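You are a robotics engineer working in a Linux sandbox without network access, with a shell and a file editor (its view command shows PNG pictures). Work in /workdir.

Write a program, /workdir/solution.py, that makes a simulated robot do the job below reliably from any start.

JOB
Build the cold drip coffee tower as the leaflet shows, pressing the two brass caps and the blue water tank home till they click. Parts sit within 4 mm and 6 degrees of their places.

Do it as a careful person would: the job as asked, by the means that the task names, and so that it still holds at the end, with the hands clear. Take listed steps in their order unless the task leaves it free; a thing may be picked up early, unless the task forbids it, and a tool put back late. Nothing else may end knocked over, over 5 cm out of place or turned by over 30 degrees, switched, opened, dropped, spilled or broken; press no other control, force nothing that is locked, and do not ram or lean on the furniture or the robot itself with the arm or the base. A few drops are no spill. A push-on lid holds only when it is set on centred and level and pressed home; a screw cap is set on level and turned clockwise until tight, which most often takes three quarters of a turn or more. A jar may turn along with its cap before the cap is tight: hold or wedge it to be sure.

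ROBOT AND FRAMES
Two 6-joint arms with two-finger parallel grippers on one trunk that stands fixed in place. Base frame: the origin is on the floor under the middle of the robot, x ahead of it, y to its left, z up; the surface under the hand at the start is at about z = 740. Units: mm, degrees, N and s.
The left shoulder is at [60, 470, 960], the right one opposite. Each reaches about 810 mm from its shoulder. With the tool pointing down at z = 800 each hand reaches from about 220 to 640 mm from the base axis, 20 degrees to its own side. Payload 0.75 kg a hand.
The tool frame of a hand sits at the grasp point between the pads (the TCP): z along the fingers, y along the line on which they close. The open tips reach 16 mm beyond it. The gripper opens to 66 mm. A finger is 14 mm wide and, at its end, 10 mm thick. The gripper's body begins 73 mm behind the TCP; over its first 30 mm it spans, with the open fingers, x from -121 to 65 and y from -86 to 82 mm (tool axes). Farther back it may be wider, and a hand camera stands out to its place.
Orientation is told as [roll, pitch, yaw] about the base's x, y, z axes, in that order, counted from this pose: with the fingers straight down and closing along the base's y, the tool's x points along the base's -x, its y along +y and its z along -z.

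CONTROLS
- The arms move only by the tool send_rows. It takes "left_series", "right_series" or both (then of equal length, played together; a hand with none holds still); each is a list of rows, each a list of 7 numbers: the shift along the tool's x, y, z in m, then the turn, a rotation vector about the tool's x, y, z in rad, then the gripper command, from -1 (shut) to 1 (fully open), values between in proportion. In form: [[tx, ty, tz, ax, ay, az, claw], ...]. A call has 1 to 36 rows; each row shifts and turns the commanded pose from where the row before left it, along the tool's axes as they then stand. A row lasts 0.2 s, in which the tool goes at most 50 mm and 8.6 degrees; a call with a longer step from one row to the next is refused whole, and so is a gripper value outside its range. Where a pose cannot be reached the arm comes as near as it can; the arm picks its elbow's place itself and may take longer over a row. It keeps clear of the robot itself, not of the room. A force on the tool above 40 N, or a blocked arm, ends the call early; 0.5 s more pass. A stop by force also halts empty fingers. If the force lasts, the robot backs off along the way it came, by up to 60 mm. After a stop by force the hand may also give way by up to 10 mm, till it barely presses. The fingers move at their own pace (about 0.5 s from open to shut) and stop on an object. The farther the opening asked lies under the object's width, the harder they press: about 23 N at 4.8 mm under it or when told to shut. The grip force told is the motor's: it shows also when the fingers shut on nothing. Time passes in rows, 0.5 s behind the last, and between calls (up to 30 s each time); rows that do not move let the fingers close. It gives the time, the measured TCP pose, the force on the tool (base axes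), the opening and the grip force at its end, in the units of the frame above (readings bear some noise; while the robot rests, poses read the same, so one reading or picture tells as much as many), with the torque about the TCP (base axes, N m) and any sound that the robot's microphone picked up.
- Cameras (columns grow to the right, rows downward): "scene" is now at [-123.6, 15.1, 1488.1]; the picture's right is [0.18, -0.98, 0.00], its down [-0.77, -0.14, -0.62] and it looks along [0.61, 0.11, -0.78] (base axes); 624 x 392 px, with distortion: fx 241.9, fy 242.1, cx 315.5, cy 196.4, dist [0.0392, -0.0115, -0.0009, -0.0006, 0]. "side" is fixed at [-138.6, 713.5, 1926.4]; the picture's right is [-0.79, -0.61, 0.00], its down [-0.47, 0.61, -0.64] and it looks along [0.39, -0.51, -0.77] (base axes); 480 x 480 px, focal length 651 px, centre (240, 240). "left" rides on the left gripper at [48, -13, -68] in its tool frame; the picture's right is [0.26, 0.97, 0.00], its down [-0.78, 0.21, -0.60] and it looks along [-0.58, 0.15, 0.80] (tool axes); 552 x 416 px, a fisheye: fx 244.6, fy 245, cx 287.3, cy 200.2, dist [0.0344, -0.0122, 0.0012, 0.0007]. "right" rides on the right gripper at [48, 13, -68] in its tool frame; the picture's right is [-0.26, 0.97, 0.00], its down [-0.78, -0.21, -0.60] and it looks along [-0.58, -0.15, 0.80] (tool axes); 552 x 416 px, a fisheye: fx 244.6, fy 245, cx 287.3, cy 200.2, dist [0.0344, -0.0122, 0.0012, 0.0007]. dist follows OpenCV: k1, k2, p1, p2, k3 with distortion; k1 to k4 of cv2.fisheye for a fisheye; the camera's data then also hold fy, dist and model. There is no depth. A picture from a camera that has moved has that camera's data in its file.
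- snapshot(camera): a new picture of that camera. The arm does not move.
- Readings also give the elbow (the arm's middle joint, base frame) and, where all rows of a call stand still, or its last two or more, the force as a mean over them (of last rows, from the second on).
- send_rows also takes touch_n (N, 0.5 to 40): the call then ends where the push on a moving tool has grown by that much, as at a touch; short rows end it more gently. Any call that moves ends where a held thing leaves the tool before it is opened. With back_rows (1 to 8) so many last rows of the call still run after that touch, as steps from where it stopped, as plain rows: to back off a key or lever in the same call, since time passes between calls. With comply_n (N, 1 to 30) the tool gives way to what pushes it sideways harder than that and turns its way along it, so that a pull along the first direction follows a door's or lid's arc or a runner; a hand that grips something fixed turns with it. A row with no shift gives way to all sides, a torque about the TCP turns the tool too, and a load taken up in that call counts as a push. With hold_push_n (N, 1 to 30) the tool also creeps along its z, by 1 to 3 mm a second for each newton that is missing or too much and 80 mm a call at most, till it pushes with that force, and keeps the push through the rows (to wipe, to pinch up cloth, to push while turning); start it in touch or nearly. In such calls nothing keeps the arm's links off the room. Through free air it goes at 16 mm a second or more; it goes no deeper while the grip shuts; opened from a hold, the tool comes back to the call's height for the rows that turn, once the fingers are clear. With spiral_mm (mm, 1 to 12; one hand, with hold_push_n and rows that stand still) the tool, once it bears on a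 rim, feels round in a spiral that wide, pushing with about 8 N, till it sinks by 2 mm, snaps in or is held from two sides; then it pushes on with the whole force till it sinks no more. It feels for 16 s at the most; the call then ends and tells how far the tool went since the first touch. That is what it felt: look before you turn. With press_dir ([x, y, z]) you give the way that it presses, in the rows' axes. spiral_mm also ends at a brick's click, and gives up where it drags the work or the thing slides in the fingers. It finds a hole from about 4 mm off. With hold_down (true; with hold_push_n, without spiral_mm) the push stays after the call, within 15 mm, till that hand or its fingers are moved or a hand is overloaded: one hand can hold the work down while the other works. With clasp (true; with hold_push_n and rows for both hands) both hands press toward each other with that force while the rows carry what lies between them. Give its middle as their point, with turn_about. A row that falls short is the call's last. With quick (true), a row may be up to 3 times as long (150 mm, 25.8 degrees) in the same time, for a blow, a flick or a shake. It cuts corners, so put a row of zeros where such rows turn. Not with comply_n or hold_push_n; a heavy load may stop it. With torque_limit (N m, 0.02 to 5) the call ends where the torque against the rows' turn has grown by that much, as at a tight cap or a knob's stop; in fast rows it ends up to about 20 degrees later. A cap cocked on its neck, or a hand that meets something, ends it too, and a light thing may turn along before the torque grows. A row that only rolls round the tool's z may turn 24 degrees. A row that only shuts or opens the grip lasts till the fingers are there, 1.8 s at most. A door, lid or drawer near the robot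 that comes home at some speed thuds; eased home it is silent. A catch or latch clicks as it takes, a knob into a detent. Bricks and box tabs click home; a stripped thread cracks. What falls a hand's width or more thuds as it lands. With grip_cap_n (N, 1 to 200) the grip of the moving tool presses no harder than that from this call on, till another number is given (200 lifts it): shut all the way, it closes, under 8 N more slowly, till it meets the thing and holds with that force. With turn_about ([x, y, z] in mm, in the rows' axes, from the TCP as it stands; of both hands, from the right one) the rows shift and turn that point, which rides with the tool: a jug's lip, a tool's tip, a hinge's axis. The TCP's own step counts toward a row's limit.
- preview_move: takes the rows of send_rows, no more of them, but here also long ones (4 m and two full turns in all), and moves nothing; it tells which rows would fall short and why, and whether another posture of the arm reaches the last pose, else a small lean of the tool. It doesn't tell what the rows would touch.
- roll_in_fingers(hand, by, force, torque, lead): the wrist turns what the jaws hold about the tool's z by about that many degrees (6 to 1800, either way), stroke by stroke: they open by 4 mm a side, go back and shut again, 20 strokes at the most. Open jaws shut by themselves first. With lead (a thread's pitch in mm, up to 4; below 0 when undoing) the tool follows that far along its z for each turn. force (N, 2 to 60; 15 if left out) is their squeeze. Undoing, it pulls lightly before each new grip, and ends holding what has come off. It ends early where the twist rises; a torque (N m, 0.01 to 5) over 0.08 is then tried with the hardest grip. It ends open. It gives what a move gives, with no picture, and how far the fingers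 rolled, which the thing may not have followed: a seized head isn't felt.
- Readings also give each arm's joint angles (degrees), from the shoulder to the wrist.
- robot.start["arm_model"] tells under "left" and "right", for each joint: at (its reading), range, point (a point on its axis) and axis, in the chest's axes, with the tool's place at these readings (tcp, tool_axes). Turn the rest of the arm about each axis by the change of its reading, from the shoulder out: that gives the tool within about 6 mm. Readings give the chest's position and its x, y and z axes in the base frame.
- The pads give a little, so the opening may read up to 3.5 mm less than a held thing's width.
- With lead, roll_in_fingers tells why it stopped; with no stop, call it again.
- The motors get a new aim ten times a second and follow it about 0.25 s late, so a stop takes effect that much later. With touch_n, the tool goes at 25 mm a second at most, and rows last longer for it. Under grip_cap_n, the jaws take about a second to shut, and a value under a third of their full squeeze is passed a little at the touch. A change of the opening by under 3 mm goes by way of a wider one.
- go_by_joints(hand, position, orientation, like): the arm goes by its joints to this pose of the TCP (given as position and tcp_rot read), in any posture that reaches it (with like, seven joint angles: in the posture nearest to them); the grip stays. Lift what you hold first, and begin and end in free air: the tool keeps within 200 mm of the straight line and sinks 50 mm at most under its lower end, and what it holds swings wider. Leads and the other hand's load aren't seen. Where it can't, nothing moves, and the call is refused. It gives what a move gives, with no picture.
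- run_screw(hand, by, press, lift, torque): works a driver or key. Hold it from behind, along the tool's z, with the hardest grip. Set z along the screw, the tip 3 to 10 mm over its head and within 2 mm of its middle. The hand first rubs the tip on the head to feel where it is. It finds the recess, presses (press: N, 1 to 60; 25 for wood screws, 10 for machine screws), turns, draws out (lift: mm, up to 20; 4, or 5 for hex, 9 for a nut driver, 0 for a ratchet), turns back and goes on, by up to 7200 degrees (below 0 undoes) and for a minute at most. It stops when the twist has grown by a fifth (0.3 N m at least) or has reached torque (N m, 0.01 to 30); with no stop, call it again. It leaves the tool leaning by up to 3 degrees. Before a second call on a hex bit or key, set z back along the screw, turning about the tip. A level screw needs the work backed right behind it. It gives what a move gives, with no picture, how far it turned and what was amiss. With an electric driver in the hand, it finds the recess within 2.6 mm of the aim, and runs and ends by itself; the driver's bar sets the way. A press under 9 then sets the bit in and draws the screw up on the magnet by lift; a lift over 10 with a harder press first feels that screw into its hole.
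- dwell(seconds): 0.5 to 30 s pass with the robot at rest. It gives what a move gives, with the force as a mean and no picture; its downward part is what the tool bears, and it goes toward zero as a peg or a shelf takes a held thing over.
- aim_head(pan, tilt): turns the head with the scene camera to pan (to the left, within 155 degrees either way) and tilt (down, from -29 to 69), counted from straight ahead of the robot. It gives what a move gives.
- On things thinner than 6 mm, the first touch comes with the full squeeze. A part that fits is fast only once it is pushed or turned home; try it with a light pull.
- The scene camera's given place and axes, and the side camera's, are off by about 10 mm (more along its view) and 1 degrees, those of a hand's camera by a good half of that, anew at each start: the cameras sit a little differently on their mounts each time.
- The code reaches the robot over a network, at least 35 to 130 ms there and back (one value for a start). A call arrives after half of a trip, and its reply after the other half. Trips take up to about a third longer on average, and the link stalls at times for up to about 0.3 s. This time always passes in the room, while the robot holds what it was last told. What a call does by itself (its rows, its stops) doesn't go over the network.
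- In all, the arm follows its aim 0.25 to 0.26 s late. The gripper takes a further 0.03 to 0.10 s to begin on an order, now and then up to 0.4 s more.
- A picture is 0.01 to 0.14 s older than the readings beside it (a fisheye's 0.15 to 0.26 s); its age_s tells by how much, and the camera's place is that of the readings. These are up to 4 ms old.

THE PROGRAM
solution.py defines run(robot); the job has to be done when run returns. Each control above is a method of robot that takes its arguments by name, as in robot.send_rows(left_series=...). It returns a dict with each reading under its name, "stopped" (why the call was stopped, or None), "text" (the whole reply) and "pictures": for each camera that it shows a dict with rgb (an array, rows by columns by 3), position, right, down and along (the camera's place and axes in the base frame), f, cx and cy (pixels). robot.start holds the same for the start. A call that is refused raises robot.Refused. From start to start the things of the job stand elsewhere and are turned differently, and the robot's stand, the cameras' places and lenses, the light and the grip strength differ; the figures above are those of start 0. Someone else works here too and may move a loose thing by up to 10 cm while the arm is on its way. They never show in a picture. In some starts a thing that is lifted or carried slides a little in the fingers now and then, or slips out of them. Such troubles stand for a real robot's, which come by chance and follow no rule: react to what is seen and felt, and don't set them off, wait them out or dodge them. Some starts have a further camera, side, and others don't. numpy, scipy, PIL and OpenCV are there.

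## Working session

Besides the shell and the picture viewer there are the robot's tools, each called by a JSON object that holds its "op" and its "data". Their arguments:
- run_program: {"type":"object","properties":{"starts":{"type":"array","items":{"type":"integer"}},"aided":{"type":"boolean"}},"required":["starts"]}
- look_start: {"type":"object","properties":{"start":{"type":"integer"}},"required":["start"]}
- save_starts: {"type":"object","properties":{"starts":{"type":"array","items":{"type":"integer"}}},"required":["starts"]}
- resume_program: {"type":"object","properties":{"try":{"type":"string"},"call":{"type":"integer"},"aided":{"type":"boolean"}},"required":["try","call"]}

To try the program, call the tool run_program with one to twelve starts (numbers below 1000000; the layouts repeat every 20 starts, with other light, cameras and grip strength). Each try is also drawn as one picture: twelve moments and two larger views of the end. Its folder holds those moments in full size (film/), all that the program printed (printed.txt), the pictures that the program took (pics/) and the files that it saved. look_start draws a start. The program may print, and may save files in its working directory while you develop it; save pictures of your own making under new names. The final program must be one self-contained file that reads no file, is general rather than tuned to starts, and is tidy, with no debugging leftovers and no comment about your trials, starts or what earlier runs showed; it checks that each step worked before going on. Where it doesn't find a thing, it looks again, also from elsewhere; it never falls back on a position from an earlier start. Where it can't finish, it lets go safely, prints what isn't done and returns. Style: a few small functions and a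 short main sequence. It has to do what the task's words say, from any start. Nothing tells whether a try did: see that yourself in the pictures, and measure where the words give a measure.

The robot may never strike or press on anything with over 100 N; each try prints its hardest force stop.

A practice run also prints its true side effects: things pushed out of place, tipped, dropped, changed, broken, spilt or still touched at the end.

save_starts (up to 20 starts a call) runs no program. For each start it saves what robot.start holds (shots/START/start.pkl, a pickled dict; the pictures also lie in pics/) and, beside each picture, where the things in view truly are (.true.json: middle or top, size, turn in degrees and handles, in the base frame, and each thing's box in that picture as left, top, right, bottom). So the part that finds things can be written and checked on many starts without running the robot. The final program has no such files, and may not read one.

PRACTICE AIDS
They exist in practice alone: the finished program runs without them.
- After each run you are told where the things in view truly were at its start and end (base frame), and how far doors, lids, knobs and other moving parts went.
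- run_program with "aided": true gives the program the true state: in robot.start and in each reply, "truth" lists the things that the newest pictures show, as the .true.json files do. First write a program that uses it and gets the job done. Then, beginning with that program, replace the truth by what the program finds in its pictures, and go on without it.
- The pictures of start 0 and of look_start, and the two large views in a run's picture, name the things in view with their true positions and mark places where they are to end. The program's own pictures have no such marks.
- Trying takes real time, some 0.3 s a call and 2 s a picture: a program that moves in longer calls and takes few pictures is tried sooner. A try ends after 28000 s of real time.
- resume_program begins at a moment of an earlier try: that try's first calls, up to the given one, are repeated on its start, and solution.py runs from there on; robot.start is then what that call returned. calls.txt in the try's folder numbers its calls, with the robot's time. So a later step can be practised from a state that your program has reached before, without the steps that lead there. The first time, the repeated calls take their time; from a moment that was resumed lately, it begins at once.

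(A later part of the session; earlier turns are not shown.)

```bash
cd /workdir; ls; wc -l src/*.py main.py
```

```text
__pycache__
build.py
dev
main.py
pics
runs
shots
solution.py
src
src_020
src_023
start0
tr.py
v
    93 src/00_head.py
    60 src/05_belief.py
   105 src/08_shapes.py
   217 src/10_arm.py
   105 src/15_kinds.py
   172 src/20_picture.py
   160 src/25_find.py
   197 src/30_plan.py
   201 src/40_bench.py
   298 src/50_job.py
  1626 main.py
  3234 total
```

```bash
cd /workdir; cat src/00_head.py src/15_kinds.py src/10_arm.py
```

```text
"""Builds the cold drip coffee tower with two camera-guided arms.

Lengths are in mm and angles in radians, unless a name says degrees. Poses are 4 x 4 matrices.
"""
import re
from contextlib import suppress
from dataclasses import dataclass
from functools import cache, cached_property, lru_cache
from itertools import product

import cv2
import numpy as np
from numpy.linalg import norm
from scipy.spatial import ConvexHull
from scipy.spatial.transform import Rotation

DEG = np.pi / 180
TABLE = 740.0
UP = np.array([0.0, 0.0, 1.0])
RANDOM = np.random.default_rng(0)


class Trouble(Exception):
    """A step did not work."""


# ---------------------------------------------------------------- poses

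def still(shape):
    return np.zeros(shape + (4, 4)) + np.eye(4)


def turn(axis, angle):
    """Pose(s) turned about the x, y or z axis (0, 1, 2)."""
    pose, i, j = still(np.shape(angle)), (axis + 1) % 3, (axis + 2) % 3
    pose[..., i, i] = pose[..., j, j] = np.cos(angle)
    pose[..., j, i] = np.sin(angle)
    pose[..., i, j] = -pose[..., j, i]
    return pose


def shift(x, y, z):
    """Shifted pose(s)."""
    pose = still(np.broadcast(x, y, z).shape)
    pose[..., 0, 3], pose[..., 1, 3], pose[..., 2, 3] = x, y, z
    return pose


def twist(step):
    """The pose for a shift and a rotation vector."""
    pose = shift(*step[:3])
    pose[:3, :3] = cv2.Rodrigues(np.array(step[3:6], float))[0]
    return pose


def untwist(pose):
    return np.r_[pose[:3, 3], Rotation.from_matrix(pose[:3, :3]).as_rotvec()]


def adjoint(pose):
    """Carries a small twist from a pose's own axes to its parent's."""
    axes = pose[:3, :3]
    return np.block([[axes, np.cross(pose[:3, 3], axes.T).T], [np.zeros((3, 3)), axes]])


def inverse(pose):
    return np.linalg.inv(pose)


def apply(pose, points):
    """One point, or rows of points, moved by pose(s)."""
    if np.ndim(points) == 1:
        return pose[..., :3, :3] @ points + pose[..., :3, 3]
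    return (pose[..., :3, :3] @ np.swapaxes(points, -1, -2) + pose[..., :3, 3:]).swapaxes(-1, -2)


def yaw_of(pose):
    return np.arctan2(pose[1, 0], pose[0, 0])


def lean_of(pose):
    return np.arccos(np.clip(pose[2, 2], -1, 1))


def spread(mm, degrees):
    """Standard deviations of a twist, each given as one number or three."""
    return np.r_[np.broadcast_to(mm, 3), np.broadcast_to(degrees, 3) * DEG]


TOOL_DOWN = turn(1, np.pi)
SMALL_TWISTS = np.array([twist(step) for step in 1e-4 * np.eye(7, 6)])


# ---------------------------------------------------------------- the things on the table

@lru_cache(8)
def fingers(opening):
    """Both fingers, in the tool's axes."""
    shape = Shape()
    for side in (1, -1):
        tip, waist, knuckle, root = (
            [(x, side * (opening / 2 + y), z) for x, y in ((far, inner), (near, inner), (near, outer), (far, outer))]
            for far, near, inner, outer, z in ((-3, 7, 0, 1.6, 16), (-14, 13.4, 3.15, 15.9, -16),
                                               (-20, 24, 4.5, 23, -33), (-33, 24, 6, 30, -72)))
        edges = ((tip[0], tip[1]), *list(zip(tip, waist))[:3])
        shape += Shape((Hull(tip + waist), Hull(waist + knuckle + root)), edges)
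    return shape


PALM = (block((-25, 25), (-86, 86), (-107, -73)) + block((25, 66), (-35, 35), (-102, -66))
        + block((-125, -25), (-30, 30), (-140, -95)) + lathe((38, -235), (38, -107)))
TUBE = lathe((38, 0), (38, 330))


def hand_skin():
    """Points on the hand, and by how much of the opening each moves along y."""
    finger = [[(x, y, z) for x in xs for y in ys] for xs, ys, z in (
        ((-6, 8), (0, 8), 16), ((-14, 14), (2, 16), -16), ((-20, 24), (4, 23), -33), ((-33, 24), (6, 30), -72))]
    finger = np.vstack([Hull(low + high).skin(step) for low, high, step in zip(finger, finger[1:], (6, 9, 11))])
    body = np.vstack([hull.skin(14) for hull in PALM.hulls])
    return np.vstack([finger, finger * [1, -1, 1], body]), np.repeat([0.5, -0.5, 0], [len(finger), len(finger), len(body)])


HAND_SKIN, HAND_SPREAD = hand_skin()
FOREARM_SKIN = apply(turn(1, np.pi / 2), TUBE.hulls[0].skin(30))


@dataclass(eq=False)
class Kind:
    """A kind of thing: how it looks, and how it is handled."""
    name: str
    shape: Shape
    tint: tuple             # logs of red to green, blue to green and green, against the table's; and their spread
    width: float = 0        # between the fingers
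    pinch: float = 0        # height of the grip
    depth: float = 8        # how far the fingertips pass that height
    entry: float = 0        # how deep it goes into its place
    tilts: tuple = (0, 70)  # of the hand from the thing's axis, in degrees
    lifts: tuple = (0,)     # heights above the table at which it may be found
    round: bool = True
    clear: bool = False

    def __post_init__(self):
        self.corners = self.shape.corners
        self.height, self.size = self.corners[:, 2].max(), int(np.ptp(self.corners, axis=0).max())
        self.middle = (self.corners.min(0) + self.corners.max(0)) / 2
        self.faint = 0.22 if self.clear else 0.32  # the least edge support for taking it as found


def shelf(hole):
    return slab(180, 56, 0, 9) + rings((5.5, 9), x=72) + rings((5.5, 9), x=-72) + rings((hole, 9))


def marks(radius, *heights):
    return rings(*((radius + 0.1, z + side) for z in heights for side in (-0.6, 0.6)))


DARK = ((0.28, -0.18, -0.8), (0.06, 0.08, 0.22))
PALE = ((0.14, -0.28, 0.0), (0.04, 0.06, 0.17))
BRASS = ((0.23, -0.72, -0.18), (0.06, 0.17, 0.35))
WHITE = ((0.0, -0.01, 0.38), (0.03, 0.03, 0.13))
STEEL = ((0.0, 0.02, 0.0), (0.03, 0.03, 0.5))
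GLASS = ((-0.01, 0.01, 0.06), (0.03, 0.03, 0.15))
AMBER = ((0.17, -0.16, -0.1), (0.06, 0.08, 0.15))
BLUE = ((-0.14, 0.11, 0.0), (0.05, 0.04, 0.15))
PRINT = ((0.03, -0.04, 0.15), (0.06, 0.08, 0.35))

PIN = ((4.4, 20), (4.4, 37.7))
BASE = Kind("base", slab(200, 110, 4, 8.5) + slab(194.6, 104.6, 8.5, 20) + lathe(*PIN, x=72) + lathe(*PIN, x=-72)
            + lathe((34, 20), (34, 26.6)) + rings((30.1, 26.6)), DARK, lifts=(4,), round=False)
BEAKER = Kind("beaker", lathe((28, 0), (28, 70)) + rings((25.7, 70)) + marks(28, 25, 45, 65.1), GLASS, 56, 52, 10, 7, clear=True)
DARK_POST = Kind("dark post", lathe((10.4, 0), (10.4, 92), (4.6, 92), (4.6, 117), (3.3, 119)), DARK,
                 21, 70, 12, 18, (0, 85), (0, 12))
PALE_POST = Kind("pale post", lathe((10.4, 0), (10.4, 80), (4.6, 80), (4.6, 89), (3.45, 89), (3.45, 98.5), (2.1, 100)), PALE,
                 21, 60, 12, 18, (0, 85), (0, 12))
DARK_SHELF = Kind("dark shelf", shelf(18.5), DARK, 56, 4.5, 7, 27, lifts=(0, 14), round=False)
PALE_SHELF = Kind("pale shelf", shelf(10.5), PALE, 56, 4.5, 7, 20, lifts=(0, 14), round=False)
FUNNEL = Kind("funnel", lathe((15.8, 0), (17.7, 2.6), (17.7, 18), (26, 18), (26, 60)) + rings((22.6, 60)), AMBER,
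              52, 45, 10, 18, clear=True)
FILTER = Kind("filter", lathe((21.5, 0), (21.5, 2.5), (2.9, 2.5), (2.9, 15), (5.9, 15), (5.9, 26.4), (4.8, 28)), STEEL,
              12, 23, 5.5, 20, (0, 30))
DISH = Kind("dish", lathe((20.7, 0), (21.8, 2), (21.8, 7), (27.5, 7), (27.5, 17)), WHITE, 55, 13, 6, 7)
CAP = Kind("cap", lathe((11, 0), (11, 12), (9.6, 16.3), (4.8, 20)), BRASS, 22, 9, 5, 11)
NOZZLE = Kind("nozzle", lathe((1.8, 0), (1.8, 8.5), (9.4, 8.5), (9.4, 18.5), (17.6, 18.5), (17.6, 34)) + rings((11.2, 34)), BRASS,
              36, 28, 6, 10)
TANK = Kind("tank", lathe((9, 0), (9, 11.5), (24.5, 11.5), (29, 19), (29, 72)) + rings((26.4, 72)) + marks(29, 36.2, 56.2), BLUE,
            58, 50, 10, 12, clear=True)
LID = Kind("lid", lathe((22.7, 0), (22.7, 7.8), (29, 7.8), (29, 12.8), (8.4, 12.8), (8.4, 24.2), (7.2, 26)), DARK, 17.5, 21, 5, 8)
EASEL = prism([(-214, 0, 0), (214, 0, 0), (214, 143, 260), (-214, 143, 260)], [(-214, 160, 0), (214, 160, 0), (214, 150, 260), (-214, 150, 260)])
LEAFLET = Kind("leaflet", Shape(EASEL.hulls, EASEL.edges[:4]), PRINT, round=False)
STAND = Kind("stand", slab(171, 60, 0, 22.5), WHITE, round=False)
RACK = Kind("rack", slab(230, 50, 0, 12), WHITE, round=False)
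RAILS = Kind("rails", block((-52, -38), (-86, 86), (0, 14)) + block((38, 52), (-86, 86), (0, 14)) + slab(76, 14, 0, 9),
             ((0.19, -0.27, -0.3), (0.05, 0.07, 0.25)), round=False)

FIXTURES = [LEAFLET, STAND, RACK, RAILS]
PARTS = [LEAFLET, DARK_SHELF, PALE_SHELF, RAILS, STAND, DARK_POST, DARK_POST, PALE_POST, PALE_POST, RACK,
         DISH, LID, NOZZLE, CAP, CAP, FUNNEL, TANK, FILTER, BEAKER]
# ---------------------------------------------------------------- arms

UPPER_ARM, UPPER_BEND, FOREARM, HAND = np.hypot(300, 60), np.arctan2(60, 300), 300.0, 199.75
LOWEST = np.array([-170, -98, 22, -172, 4, -172]) * DEG
HIGHEST = np.array([170, 70, 172, 172, 122, 172]) * DEG
OPEN = 66.0
BACKLASH = np.array([0.17, 0.12, 0.17, 0.0, 0.10, 0.18]) * DEG
FRICTION = np.array([0.17, 1.15, 0.35, 0.25, 0.3, 0.25]) * DEG
DROOP = np.array([0.0, 0.28, 0.13, 0.3, 0.3, 0.0]) * DEG  # of the motors, for each 100 mm of lever
RUN_UP = np.array([0.5, 0.6, 0.7, 1.0, 1.0, 1.0]) * DEG
STIFFNESS = np.array([60, 110, 150, 10, 37, 10])  # N m for a radian
WANDER = spread(1.5, 0.25)  # what the calibration leaves unexplained


class Link:
    """Calls the robot's controls, passes the readings on to the arms and keeps the sounds that the replies tell of."""

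    def __init__(self, robot):
        self.robot, self.start, self.arms, self.sounds = robot, robot.start, [], []

    def call(self, control, **arguments):
        try:
            reply = getattr(self.robot, control)(**arguments)
        except self.robot.Refused as refusal:
            raise Trouble(f"a move was refused: {refusal}") from None
        self.sounds += re.findall(r"snap|pop", " ".join(re.findall(r"heard:.*", reply["text"])))
        for arm in self.arms:
            arm.note(reply)
        return reply

    def picture(self, camera):
        return Picture(self.robot.snapshot(camera=camera)["pictures"][camera])


class Arm:
    """One arm: its geometry, where it truly is, and moves that allow for its joints' friction and play."""

    def __init__(self, link, name, belief):
        self.link, self.name, self.belief = link, name, belief
        side = 1 if name == "right" else -1
        self.signs = np.array([side, 1, 1, side, 1, side])
        self.shoulder = np.add(link.start["chest position"], link.start["arm_model"][name]["point"][1])
        self.offset = np.zeros(6)       # true joint angles less their readings
        self.sag = np.zeros(6)          # how the links bend, for each 100 mm of lever
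        self.ways = np.ones(6)          # which way each joint moved last
        self.trim = np.zeros((2, 6))    # learnt part of the command's lead, going down and going up
        self.offset_slot = belief.add(self.offset.__iadd__, np.array([2.2, 1.5, 1.5, 3.5, 2.2, 3.5]) * DEG)
        self.sag_slot = belief.add(self.sag.__iadd__, np.array([0, 0.15, 0.15, 0.2, 0.2, 0]) * DEG)
        self.hand = Node(belief, self, deviations=WANDER)
        self.grip, self.read = OPEN, np.zeros(6)
        self.note(link.start)
        self.command = self.read.copy()
        view = link.start["pictures"][name]
        self.picture, camera = Picture(view), shift(*view["position"])
        camera[:3, :3] = Rotation.from_matrix(np.c_[view["right"], view["down"], view["along"]]).as_matrix()
        self.camera = Node(belief, self.hand, inverse(self.tool(self.read)) @ camera, spread(4, 0.7))

    def frames(self, q):
        """Poses of the shoulder, elbow, wrist and tool for joint angles (..., 6)."""
        q = np.moveaxis(np.asarray(q), -1, 0)
        shoulder = shift(*self.shoulder) @ turn(2, q[0]) @ turn(1, q[1])
        elbow = shoulder @ shift(60, 0, 300) @ turn(1, q[2] - np.pi / 2)
        wrist = elbow @ shift(FOREARM, 0, 0) @ turn(0, q[3]) @ turn(1, q[4])
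        return shoulder, elbow, wrist, wrist @ turn(0, q[5]) @ shift(HAND, 0, 0) @ turn(1, np.pi / 2)

    def tool(self, q):
        return self.frames(q)[3]

    def jacobian(self, q):
        """Tool motion, in the tool's own axes, for each joint."""
        step = inverse(self.tool(q)) @ self.tool(q + 1e-5 * np.eye(6))
        return np.c_[step[:, :3, 3], step[:, 2, 1], step[:, 0, 2], step[:, 1, 0]].T / 1e-5

    def solve(self, hand):
        """True joint angles for hand pose(s), elbow up and wrist bent down; NaN where out of reach."""
        tool = hand @ inverse(self.hand.local)
        to = tool[..., :3, 3] - HAND * tool[..., :3, 2] - self.shoulder
        span = norm(to, axis=-1)
        with np.errstate(invalid="ignore"):
            bend = np.arccos((span ** 2 - UPPER_ARM ** 2 - FOREARM ** 2) / (2 * UPPER_ARM * FOREARM))
        lean = np.arccos(to[..., 2] / span) - np.arctan2(FOREARM * np.sin(bend), UPPER_ARM + FOREARM * np.cos(bend))
        waist = np.arctan2(to[..., 1], to[..., 0])
        w = turn(1, np.pi / 2 - lean - bend) @ turn(2, -waist) @ tool @ turn(1, -np.pi / 2)
        roll, spin = np.arctan2(w[..., 1, 0], -w[..., 2, 0]), np.arctan2(w[..., 0, 1], w[..., 0, 2])
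        pitch = np.arccos(np.clip(w[..., 0, 0], -1, 1))
        q = np.stack([waist, lean - UPPER_BEND, bend + UPPER_BEND, roll, pitch, spin], -1)
        return np.where(((q - self.offset > LOWEST) & (q - self.offset < HIGHEST)).all(-1, keepdims=True), q, np.nan)

    def levers(self, q):
        """The lever of the hand's weight about each joint, in units of 100 mm."""
        heights = (self.tool(q + 1e-5 * np.eye(7, 6)) @ [0, 0, -110, 1])[:, 2]
        return (heights[:6] - heights[6]) / 1e-3

    def bend(self, q):
        """True joint angles less their readings, play aside."""
        return self.offset - self.sag * self.levers(q)

    @property
    def q(self):
        return self.read + self.bend(self.read) - self.ways * BACKLASH

    def pose(self):
        return self.tool(self.q)

    def jaws(self):
        return [(fingers(self.opening), self.hand.pose())]

    def body(self):
        """The shapes of the hand and the forearm, with their poses."""
        return [(fingers(self.opening) + PALM, self.hand.pose()), (TUBE, self.frames(self.q)[1] @ turn(1, np.pi / 2))]

    def slopes(self):
        slopes = np.zeros((6, len(self.belief.cov)))
        slopes[:, self.offset_slot] = adjoint(self.pose()) @ self.jacobian(self.q)
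        slopes[:, self.sag_slot] = -slopes[:, self.offset_slot] * self.levers(self.read)
        return slopes

    def note(self, reply):
        """Takes in the readings of a reply."""
        name = self.name
        q = np.radians(reply[name + "_joint angles"])[[0, 1, 3, 4, 5, 6]] * self.signs
        told = shift(*reply[name + "_position"])
        told[:3, :3] = Rotation.from_euler("xyz", reply[name + "_tcp_rot"], degrees=True).as_matrix()
        weight = np.array([1 / 200] * 3 + [1] * 3)
        jacobian, miss = self.jacobian(q) * weight[:, None], untwist(inverse(self.tool(q)) @ told @ TOOL_DOWN) * weight
        q = q + np.linalg.solve(jacobian.T @ jacobian + np.eye(6), jacobian.T @ miss)
        moved = norm(q - self.read) / DEG
        keep = np.exp(-(moved / 60) ** 2 - min(moved, 3) / 150)
        self.hand.local = twist(keep * untwist(self.hand.local))
        self.belief.fade(self.hand.slot, keep, np.diag(np.sqrt(1 - keep ** 2) * WANDER))
        self.read, self.opening, self.force = q, reply[name + "_opening"], np.array(reply[name + "_force"])

    def reading(self, q, ways):
        """What the joints read when they have come to these true angles, moving those ways."""
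        return q - self.bend(q - self.offset) + ways * BACKLASH

    def aim(self, q, ways):
        """The command that brings the joints to these true angles, moving those ways."""
        read = self.reading(q, ways)
        return read + DROOP * self.levers(read) + ways * FRICTION + (1 - ways) / 2 * self.trim[0] + (1 + ways) / 2 * self.trim[1]

    def anchor(self):
        """Gives the motors a known aim close to where they stand."""
        self.command = np.clip(self.read + DROOP * self.levers(self.read), LOWEST, HIGHEST)
        pose, like = self.tool(self.command), np.degrees(self.command * self.signs)
        self.link.call("go_by_joints", hand=self.name, position=pose[:3, 3].tolist(), like=np.insert(like, 2, 0).tolist(),
                       orientation=Rotation.from_matrix((pose @ TOOL_DOWN)[:3, :3]).as_euler("xyz", degrees=True).tolist())

    def send(self, commands):
        """Plays commanded joint angles as rows."""
        rows = []
        for command in commands:
            poses = self.tool(np.linspace(self.command, command, 11))
            steps = np.array([untwist(step) for step in inverse(poses[:-1]) @ poses[1:]])
            count = int(max(norm(steps[:, :3], axis=1).max() / 4.2, norm(steps[:, 3:], axis=1).max() / (0.75 * DEG))) + 1
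            poses = self.tool(np.linspace(self.command, command, count + 1))
            rows += [[*(untwist(inverse(a) @ b) * [1e-3, 1e-3, 1e-3, 1, 1, 1]), 2 * self.grip / OPEN - 1]
                     for a, b in zip(poses, poses[1:])]
            self.command = command
        for first in range(0, len(rows), 36):
            reply = self.link.call("send_rows", **{self.name + "_series": rows[first:first + 36]})
            if reply["stopped"] or "out of reach" in reply["text"]:
                self.anchor()
                raise Trouble(reply["stopped"] or "the hand fell short")

    def follow(self, path):
        """Moves through true joint angles, one a row, leading each joint by its friction."""
        here, commands = self.q, []
        for q in path:
            moving = np.abs(q - here) > 0.04 * DEG
            ways = np.where(moving, np.sign(q - here), self.ways)
            if (ways != self.ways)[1:3].any():
                commands.append(self.aim(here, 0.9 * ways + 0.1 * self.ways))
            here, self.ways = np.where(moving, q, here), ways
            commands.append(self.aim(here, ways))
        self.send(commands)

    def line(self, goal, step):
        """Joint angles along the straight line from the hand to a pose."""
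        start = self.hand.pose()
        whole = untwist(inverse(start) @ goal)
        count = int(max(norm(whole[:3]), 100 * norm(whole[3:])) / step) + 1
        path = self.solve(np.array([start @ twist(whole * (k + 1) / count) for k in range(count)]))
        if np.isnan(path).any():
            raise Trouble("the way is out of reach")
        return path

    def poise(self, pose, onward, path=()):
        """Comes to a pose with every joint already moving the way that it must go on."""
        q, further = self.solve(pose), self.solve(onward)
        if np.isnan(q + further).any():
            raise Trouble("the place is out of reach")
        ways = np.where(np.abs(further - q) > 0.15 * DEG, np.sign(further - q), self.ways)
        back = q - ways * RUN_UP
        self.follow([*path, back, back, (back + q) / 2, q, q])
        self.learn(q)

    def learn(self, q):
        """Corrects the commands' lead by what the joints have missed these true angles."""
        miss = np.clip(self.reading(q, self.ways) - self.read, -DEG / 2, DEG / 2)
        self.trim[(self.ways > 0).astype(int), np.arange(6)] += 0.5 * miss

    def lift(self, kind):
        self.follow(self.line(raised(kind, self.hand.pose()), 6))

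    def relax(self):
        """Takes the push off whatever the hand touches."""
        self.send([self.read + DROOP * self.levers(self.read)])

    def set_grip(self, opening):
        self.grip = opening
        self.send([self.command])

    def lean_on(self, force, rows=4):
        """Commands that raise the push at the hand, by a force in the base frame, without moving it aside."""
        torques = self.jacobian(self.q)[:3].T @ self.pose()[:3, :3].T @ force / 1000
        return list(np.linspace(self.command, self.command + torques / STIFFNESS, rows + 1)[1:])
```

```bash
cd /workdir; cat src/50_job.py
```

```text
# ---------------------------------------------------------------- building the tower

# The leaflet's order: the part, its foot's height above the table, what it rests on, and how far along the base.
STEPS = [(BEAKER, 20, BASE, 0), (DARK_POST, 20, BASE, 72), (DARK_POST, 20, BASE, -72), (DARK_SHELF, 112, DARK_POST, 0),
         (FUNNEL, 103, DARK_SHELF, 0), (FILTER, 126, FUNNEL, 0), (DISH, 156, FUNNEL, 0),
         (PALE_POST, 121, DARK_POST, 72), (PALE_POST, 121, DARK_POST, -72), (PALE_SHELF, 201, PALE_POST, 0),
         (CAP, 210, PALE_POST, 72), (CAP, 210, PALE_POST, -72), (NOZZLE, 191, PALE_SHELF, 0), (TANK, 215, NOZZLE, 0),
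         (LID, 280, TANK, 0)]


class Site:
    """A part's place in the tower, on one support or across two, as they are now believed to stand."""

    def __init__(self, bench, kind, height, under, along):
        self.height, self.along, self.drop = height, along, 17 if kind is FILTER else 0
        self.supports = [thing for thing in bench.things if thing.kind is under and thing.placed
                         and along * (inverse(bench.base.pose()) @ thing.pose())[0, 3] > -100]

    def pose(self):
        points = [apply(thing.pose(), [0 if thing.kind.round else self.along, 0, TABLE + self.height - thing.pose()[2, 3]])
                  for thing in self.supports]
        return shift(*np.mean(points, 0)) @ turn(2, np.arctan2(*(points[-1] - points[0])[1::-1]))


def around(bench, thing):
    """What the hand must keep clear of while it handles a thing; it may reach into the funnel with the filter."""
    return bench.obstacles(thing, *[other for other in bench.things if thing.kind is FILTER and other.kind is FUNNEL and other.placed])


def has_hold(arm, kind):
    return arm.grip == 0 and abs(arm.opening + 1 - kind.width) < 3.5


def come_over(bench, thing, carry):
    """Lines the open hand up above a thing, and returns the pose for gripping it."""
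    arm, planned = carry.arm, thing.pose() @ carry.grip
    for _ in range(5):
        thing.waver(1)
        thing.lost = not bench.look(arm, thing).good
        grasp = thing.pose() @ carry.grip
        if thing.lost or norm((grasp - planned)[:3, 3]) > 12:
            raise Trouble("it is not where it was")
        miss = untwist(inverse(arm.hand.pose()) @ raised(thing.kind, grasp))
        if abs(miss[1]) < 1 and norm(miss[:3]) < 2.5 and norm(miss[3:]) < 1.2 * DEG:
            break
        arm.poise(raised(thing.kind, grasp), grasp)
    return grasp


def take(bench, thing, carry):
    arm, kind = carry.arm, thing.kind
    bench.park(bench.other(arm))
    arm.grip, grasp = room_for(kind), thing.pose() @ carry.grip
    bench.travel(arm, raised(kind, grasp), grasp)
    for leeway in (4, 4.5, 5):
        path = arm.line(come_over(bench, thing, carry), 6)
        arm.follow(path)
        arm.learn(path[-1])
        bench.look(arm, thing)
        grasp = thing.pose() @ carry.grip
        if norm((grasp - arm.hand.pose())[:3, 3]) < leeway:
            break
        arm.lift(kind)
        arm.poise(raised(kind, grasp), grasp)
    else:
        raise Trouble("the hand did not come down on it")
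    arm.set_grip(0)
    if not has_hold(arm, kind):
        raise Trouble("the fingers did not get hold of it")
    thing.grasp(arm)
    arm.lift(kind)
    bench.look(arm, thing)


class Setting:
    """Sets a held thing into a site or on a spot, lets go of it and checks that it sits there."""

    def __init__(self, bench, thing, goal):
        self.bench, self.thing, self.kind, self.goal = bench, thing, thing.kind, goal
        self.arm = next(arm for arm in bench.arms if thing.parent is arm.hand)
        self.watcher, self.spin, self.snaps = bench.other(self.arm), np.eye(4), self.kind in (CAP, TANK) and goal.supports
        costs = visit_costs(self.arm, self.kind, self.place() @ spins(self.kind) @ inverse(thing.local), around(bench, thing))
        if not np.isfinite(costs.min()):
            raise Trouble("the hand has no room there")
        self.spin = spins(self.kind)[costs.argmin()]

    def place(self):
        return shift(0, 0, self.goal.drop) @ self.goal.pose() @ self.spin

    def hand(self, height):
        return shift(0, 0, height) @ self.place() @ inverse(self.thing.local)

    def off(self):
        """The thing's pose, told from its place."""
        return inverse(self.place()) @ self.thing.pose()

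    def sight(self, slack=0.4):
        if not has_hold(self.arm, self.kind):
            raise Trouble("it has slipped out")
        self.thing.waver(slack)
        for arm in (self.arm, self.watcher):
            self.bench.look(arm, self.thing)

    def ends(self):
        """How far the thing's two ends are from their places."""
        ends = np.outer([1, -1], [0 if self.kind.round else 72, 0, 0])
        return apply(self.off(), ends) - ends

    def misfit(self):
        """By how much the thing would miss the mouth of its place, if it went straight down."""
        return norm(self.ends()[:, :2], axis=1).max() + max(lean_of(self.off()) / DEG - 1, 0)

    def clicked(self):
        return self.bench.link.sounds[-1:] == ["snap"]

    def line_up(self):
        hover = self.kind.entry + 5
        for _ in range(4):
            for _ in range(3):
                self.arm.poise(self.hand(hover), self.hand(0))
                if self.misfit() < 0.7:
                    break
            self.sight()
            if self.misfit() < 0.9:
                return

    def lower(self, height):
        self.arm.follow(self.arm.line(shift(0, 0, height - self.off()[2, 3]) @ self.arm.hand.pose(), 2.5))

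    def enter(self):
        """Tries the thing gently in the mouth of its place, and lines it up anew till it goes in."""
        for _ in range(5):
            self.line_up()
            self.lower(max(self.kind.entry - 8, 5 if self.snaps else -2))
            self.sight()
            if self.ends()[:, 2].max() < self.kind.entry - 3:
                return
            self.lower(self.kind.entry + 10)
        raise Trouble("it does not go in")

    def seat(self):
        """Lowers the thing all the way. Where it catches on a ledge, eases it up and tries a little to one side."""
        for attempt in range(10):
            self.lower(-3)
            if self.snaps:
                self.press()
            self.sight(0.8)
            gap = self.ends()[:, 2].max()
            if gap < 4 or self.clicked():
                return
            aside = 0.4 * np.sqrt(attempt) * np.exp(2.4j * attempt)
            self.arm.follow(self.arm.line(shift(aside.real, aside.imag, 0) @ self.hand(gap + 4), 2.5))
        raise Trouble("it does not go down")

    def press(self):
        """Presses a little harder each time, till the click or till it must be home."""
        for _ in range(9):
            if self.clicked() or self.arm.force[2] > 22 or norm(self.arm.force) > 30:
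                return
            self.arm.send(self.arm.lean_on(-2.5 * UP))

    def let_go(self):
        bench, arm, thing = self.bench, self.arm, self.thing
        arm.relax()
        arm.set_grip(room_for(self.kind))
        thing.rest(bench.base if self.goal.supports else None, shift(0, 0, -self.goal.drop - self.off()[2, 3]) @ thing.pose(), 1.5)
        arm.lift(self.kind)

    def check(self):
        bench, thing = self.bench, self.thing
        fits = [bench.look(arm, thing) for arm in (self.arm, self.watcher)]
        thing.lost = not (self.clicked() or any(fit.good for fit in fits))
        if thing.lost:
            raise Trouble("it did not stay there")
        if self.goal.supports:
            if not self.clicked() and (self.misfit() > 7 or abs(self.off()[2, 3] + self.goal.drop) > 3 + 0.3 * self.kind.entry):
                raise Trouble("it does not sit right")
            thing.rest(bench.base, self.goal.pose() @ self.spin, 0.7)
            thing.placed = True

    def run(self):
        bench, arm, thing, kind = self.bench, self.arm, self.thing, self.kind
        for support in self.goal.supports:
            support.shake(0.4 * (support is not bench.base))
        bench.travel(arm, self.hand(kind.entry + 25), self.hand(0))
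        with suppress(Trouble):
            bench.watch(self.watcher, thing, self.place(), 130, [arm.camera.pose()[:3, 3]],
                        [(PALM, self.hand(0)), (PALM, raised(kind, self.hand(0)))])
        self.sight(1)
        bench.link.sounds.clear()
        self.enter()
        self.seat()
        self.let_go()
        self.check()


def put_aside(bench, thing):
    for drop, spot in product((0, 5, 15), free_spots(bench.arms, thing.kind, bench.table, bench.obstacles(thing))):
        try:
            setting = Setting(bench, thing, Spot(spot.place, drop))
        except Trouble:
            continue
        return setting.run()
    raise Trouble("there is nowhere to put it down")


def recover(bench, thing, arm):
    """After a mishap: gets the hand clear and empty."""
    for _ in range(4):
        try:
            if not (thing.parent is arm.hand and has_hold(arm, thing.kind)):
                arm.set_grip(max(room_for(thing.kind), arm.grip))
                if thing.parent is arm.hand:
                    thing.put(None, shift(*thing.pose()[:2, 3], TABLE))
                    thing.lost = True
            with suppress(Trouble):
                arm.lift(thing.kind)
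            if thing.parent is arm.hand:
                bench.look(arm, thing)
                put_aside(bench, thing)
            return
        except Trouble as mishap:
            print(f"{thing.kind.name}: {mishap}")
    raise Trouble(f"the {thing.kind.name} could not be put down")


def bring(bench, things, plan):
    """Carries one of some like things as plan(thing) says, starting over after each mishap. Returns the thing."""
    for _ in range(7):
        for thing in things:
            if thing.lost:
                bench.search(thing)
        thing, carry = min(((thing, plan(thing)) for thing in things), key=lambda pair: pair[1].cost)
        if not carry.arm:
            break
        try:
            take(bench, thing, carry)
            Setting(bench, thing, carry.goal).run()
            return thing
        except Trouble as mishap:
            print(f"{thing.kind.name}: {mishap}")
            recover(bench, thing, carry.arm)
    raise Trouble(f"the {things[0].kind.name} could not be brought to its place")


def fit_part(bench, kind, site):
    def plan(thing):
        direct = plan_carry(bench.arms, kind, thing.pose(), site, around(bench, thing))
        if direct.cost < 14:
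            return direct
        relay = plan_relay(bench.arms, kind, thing.pose(), site, bench.table, around(bench, thing))
        relay.cost += 10
        return min(direct, relay, key=lambda carry: carry.cost)

    things = [thing for thing in bench.things if thing.kind is kind and not thing.placed]
    for _ in range(4):
        things = [bring(bench, things, plan)]
        if things[0].placed:
            return
    raise Trouble(f"the {kind.name} could not be brought to its place")


def make_room(bench):
    """Moves aside each part that the tower will have put out of the hands' reach by the time it is needed."""
    for thing in bench.things:
        heights = [height for kind, height, _, _ in STEPS[4:] if kind is thing.kind]
        if not heights or norm((thing.pose() - bench.base.pose())[:2, 3]) > 200:
            continue
        later = bench.obstacles(thing) + [(slab(180, 56, 20, heights[0] + 20), bench.base.pose())]
        holds = grips(thing.kind, apply(thing.pose(), [0, 0, thing.kind.pinch])[2] - TABLE)[0]
        if min(carry_costs(arm, thing.kind, thing.pose(), holds, later)[0].min() for arm in bench.arms) > 14:
            bring(bench, [thing], lambda thing: min(
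                (plan_carry(bench.arms, thing.kind, thing.pose(), spot, bench.obstacles(thing))
                 for spot in free_spots(bench.arms, thing.kind, bench.table, later)), key=lambda carry: carry.cost, default=Carry(np.inf)))


def leave(bench):
    """Puts down whatever is still held, and takes both hands clear."""
    for arm in bench.arms:
        for thing in bench.held(arm):
            with suppress(Trouble):
                recover(bench, thing, arm)
    for arm in bench.arms * 2:
        with suppress(Trouble):
            bench.park(arm)


def run(robot):
    bench, steps = Bench(robot), list(STEPS)
    try:
        bench.survey()
        make_room(bench)
        while steps:
            fit_part(bench, steps[0][0], Site(bench, *steps[0]))
            steps.pop(0)
    except Trouble as trouble:
        print(f"Not done: {', '.join(step[0].name for step in steps)} ({trouble}).")
    leave(bench)
```

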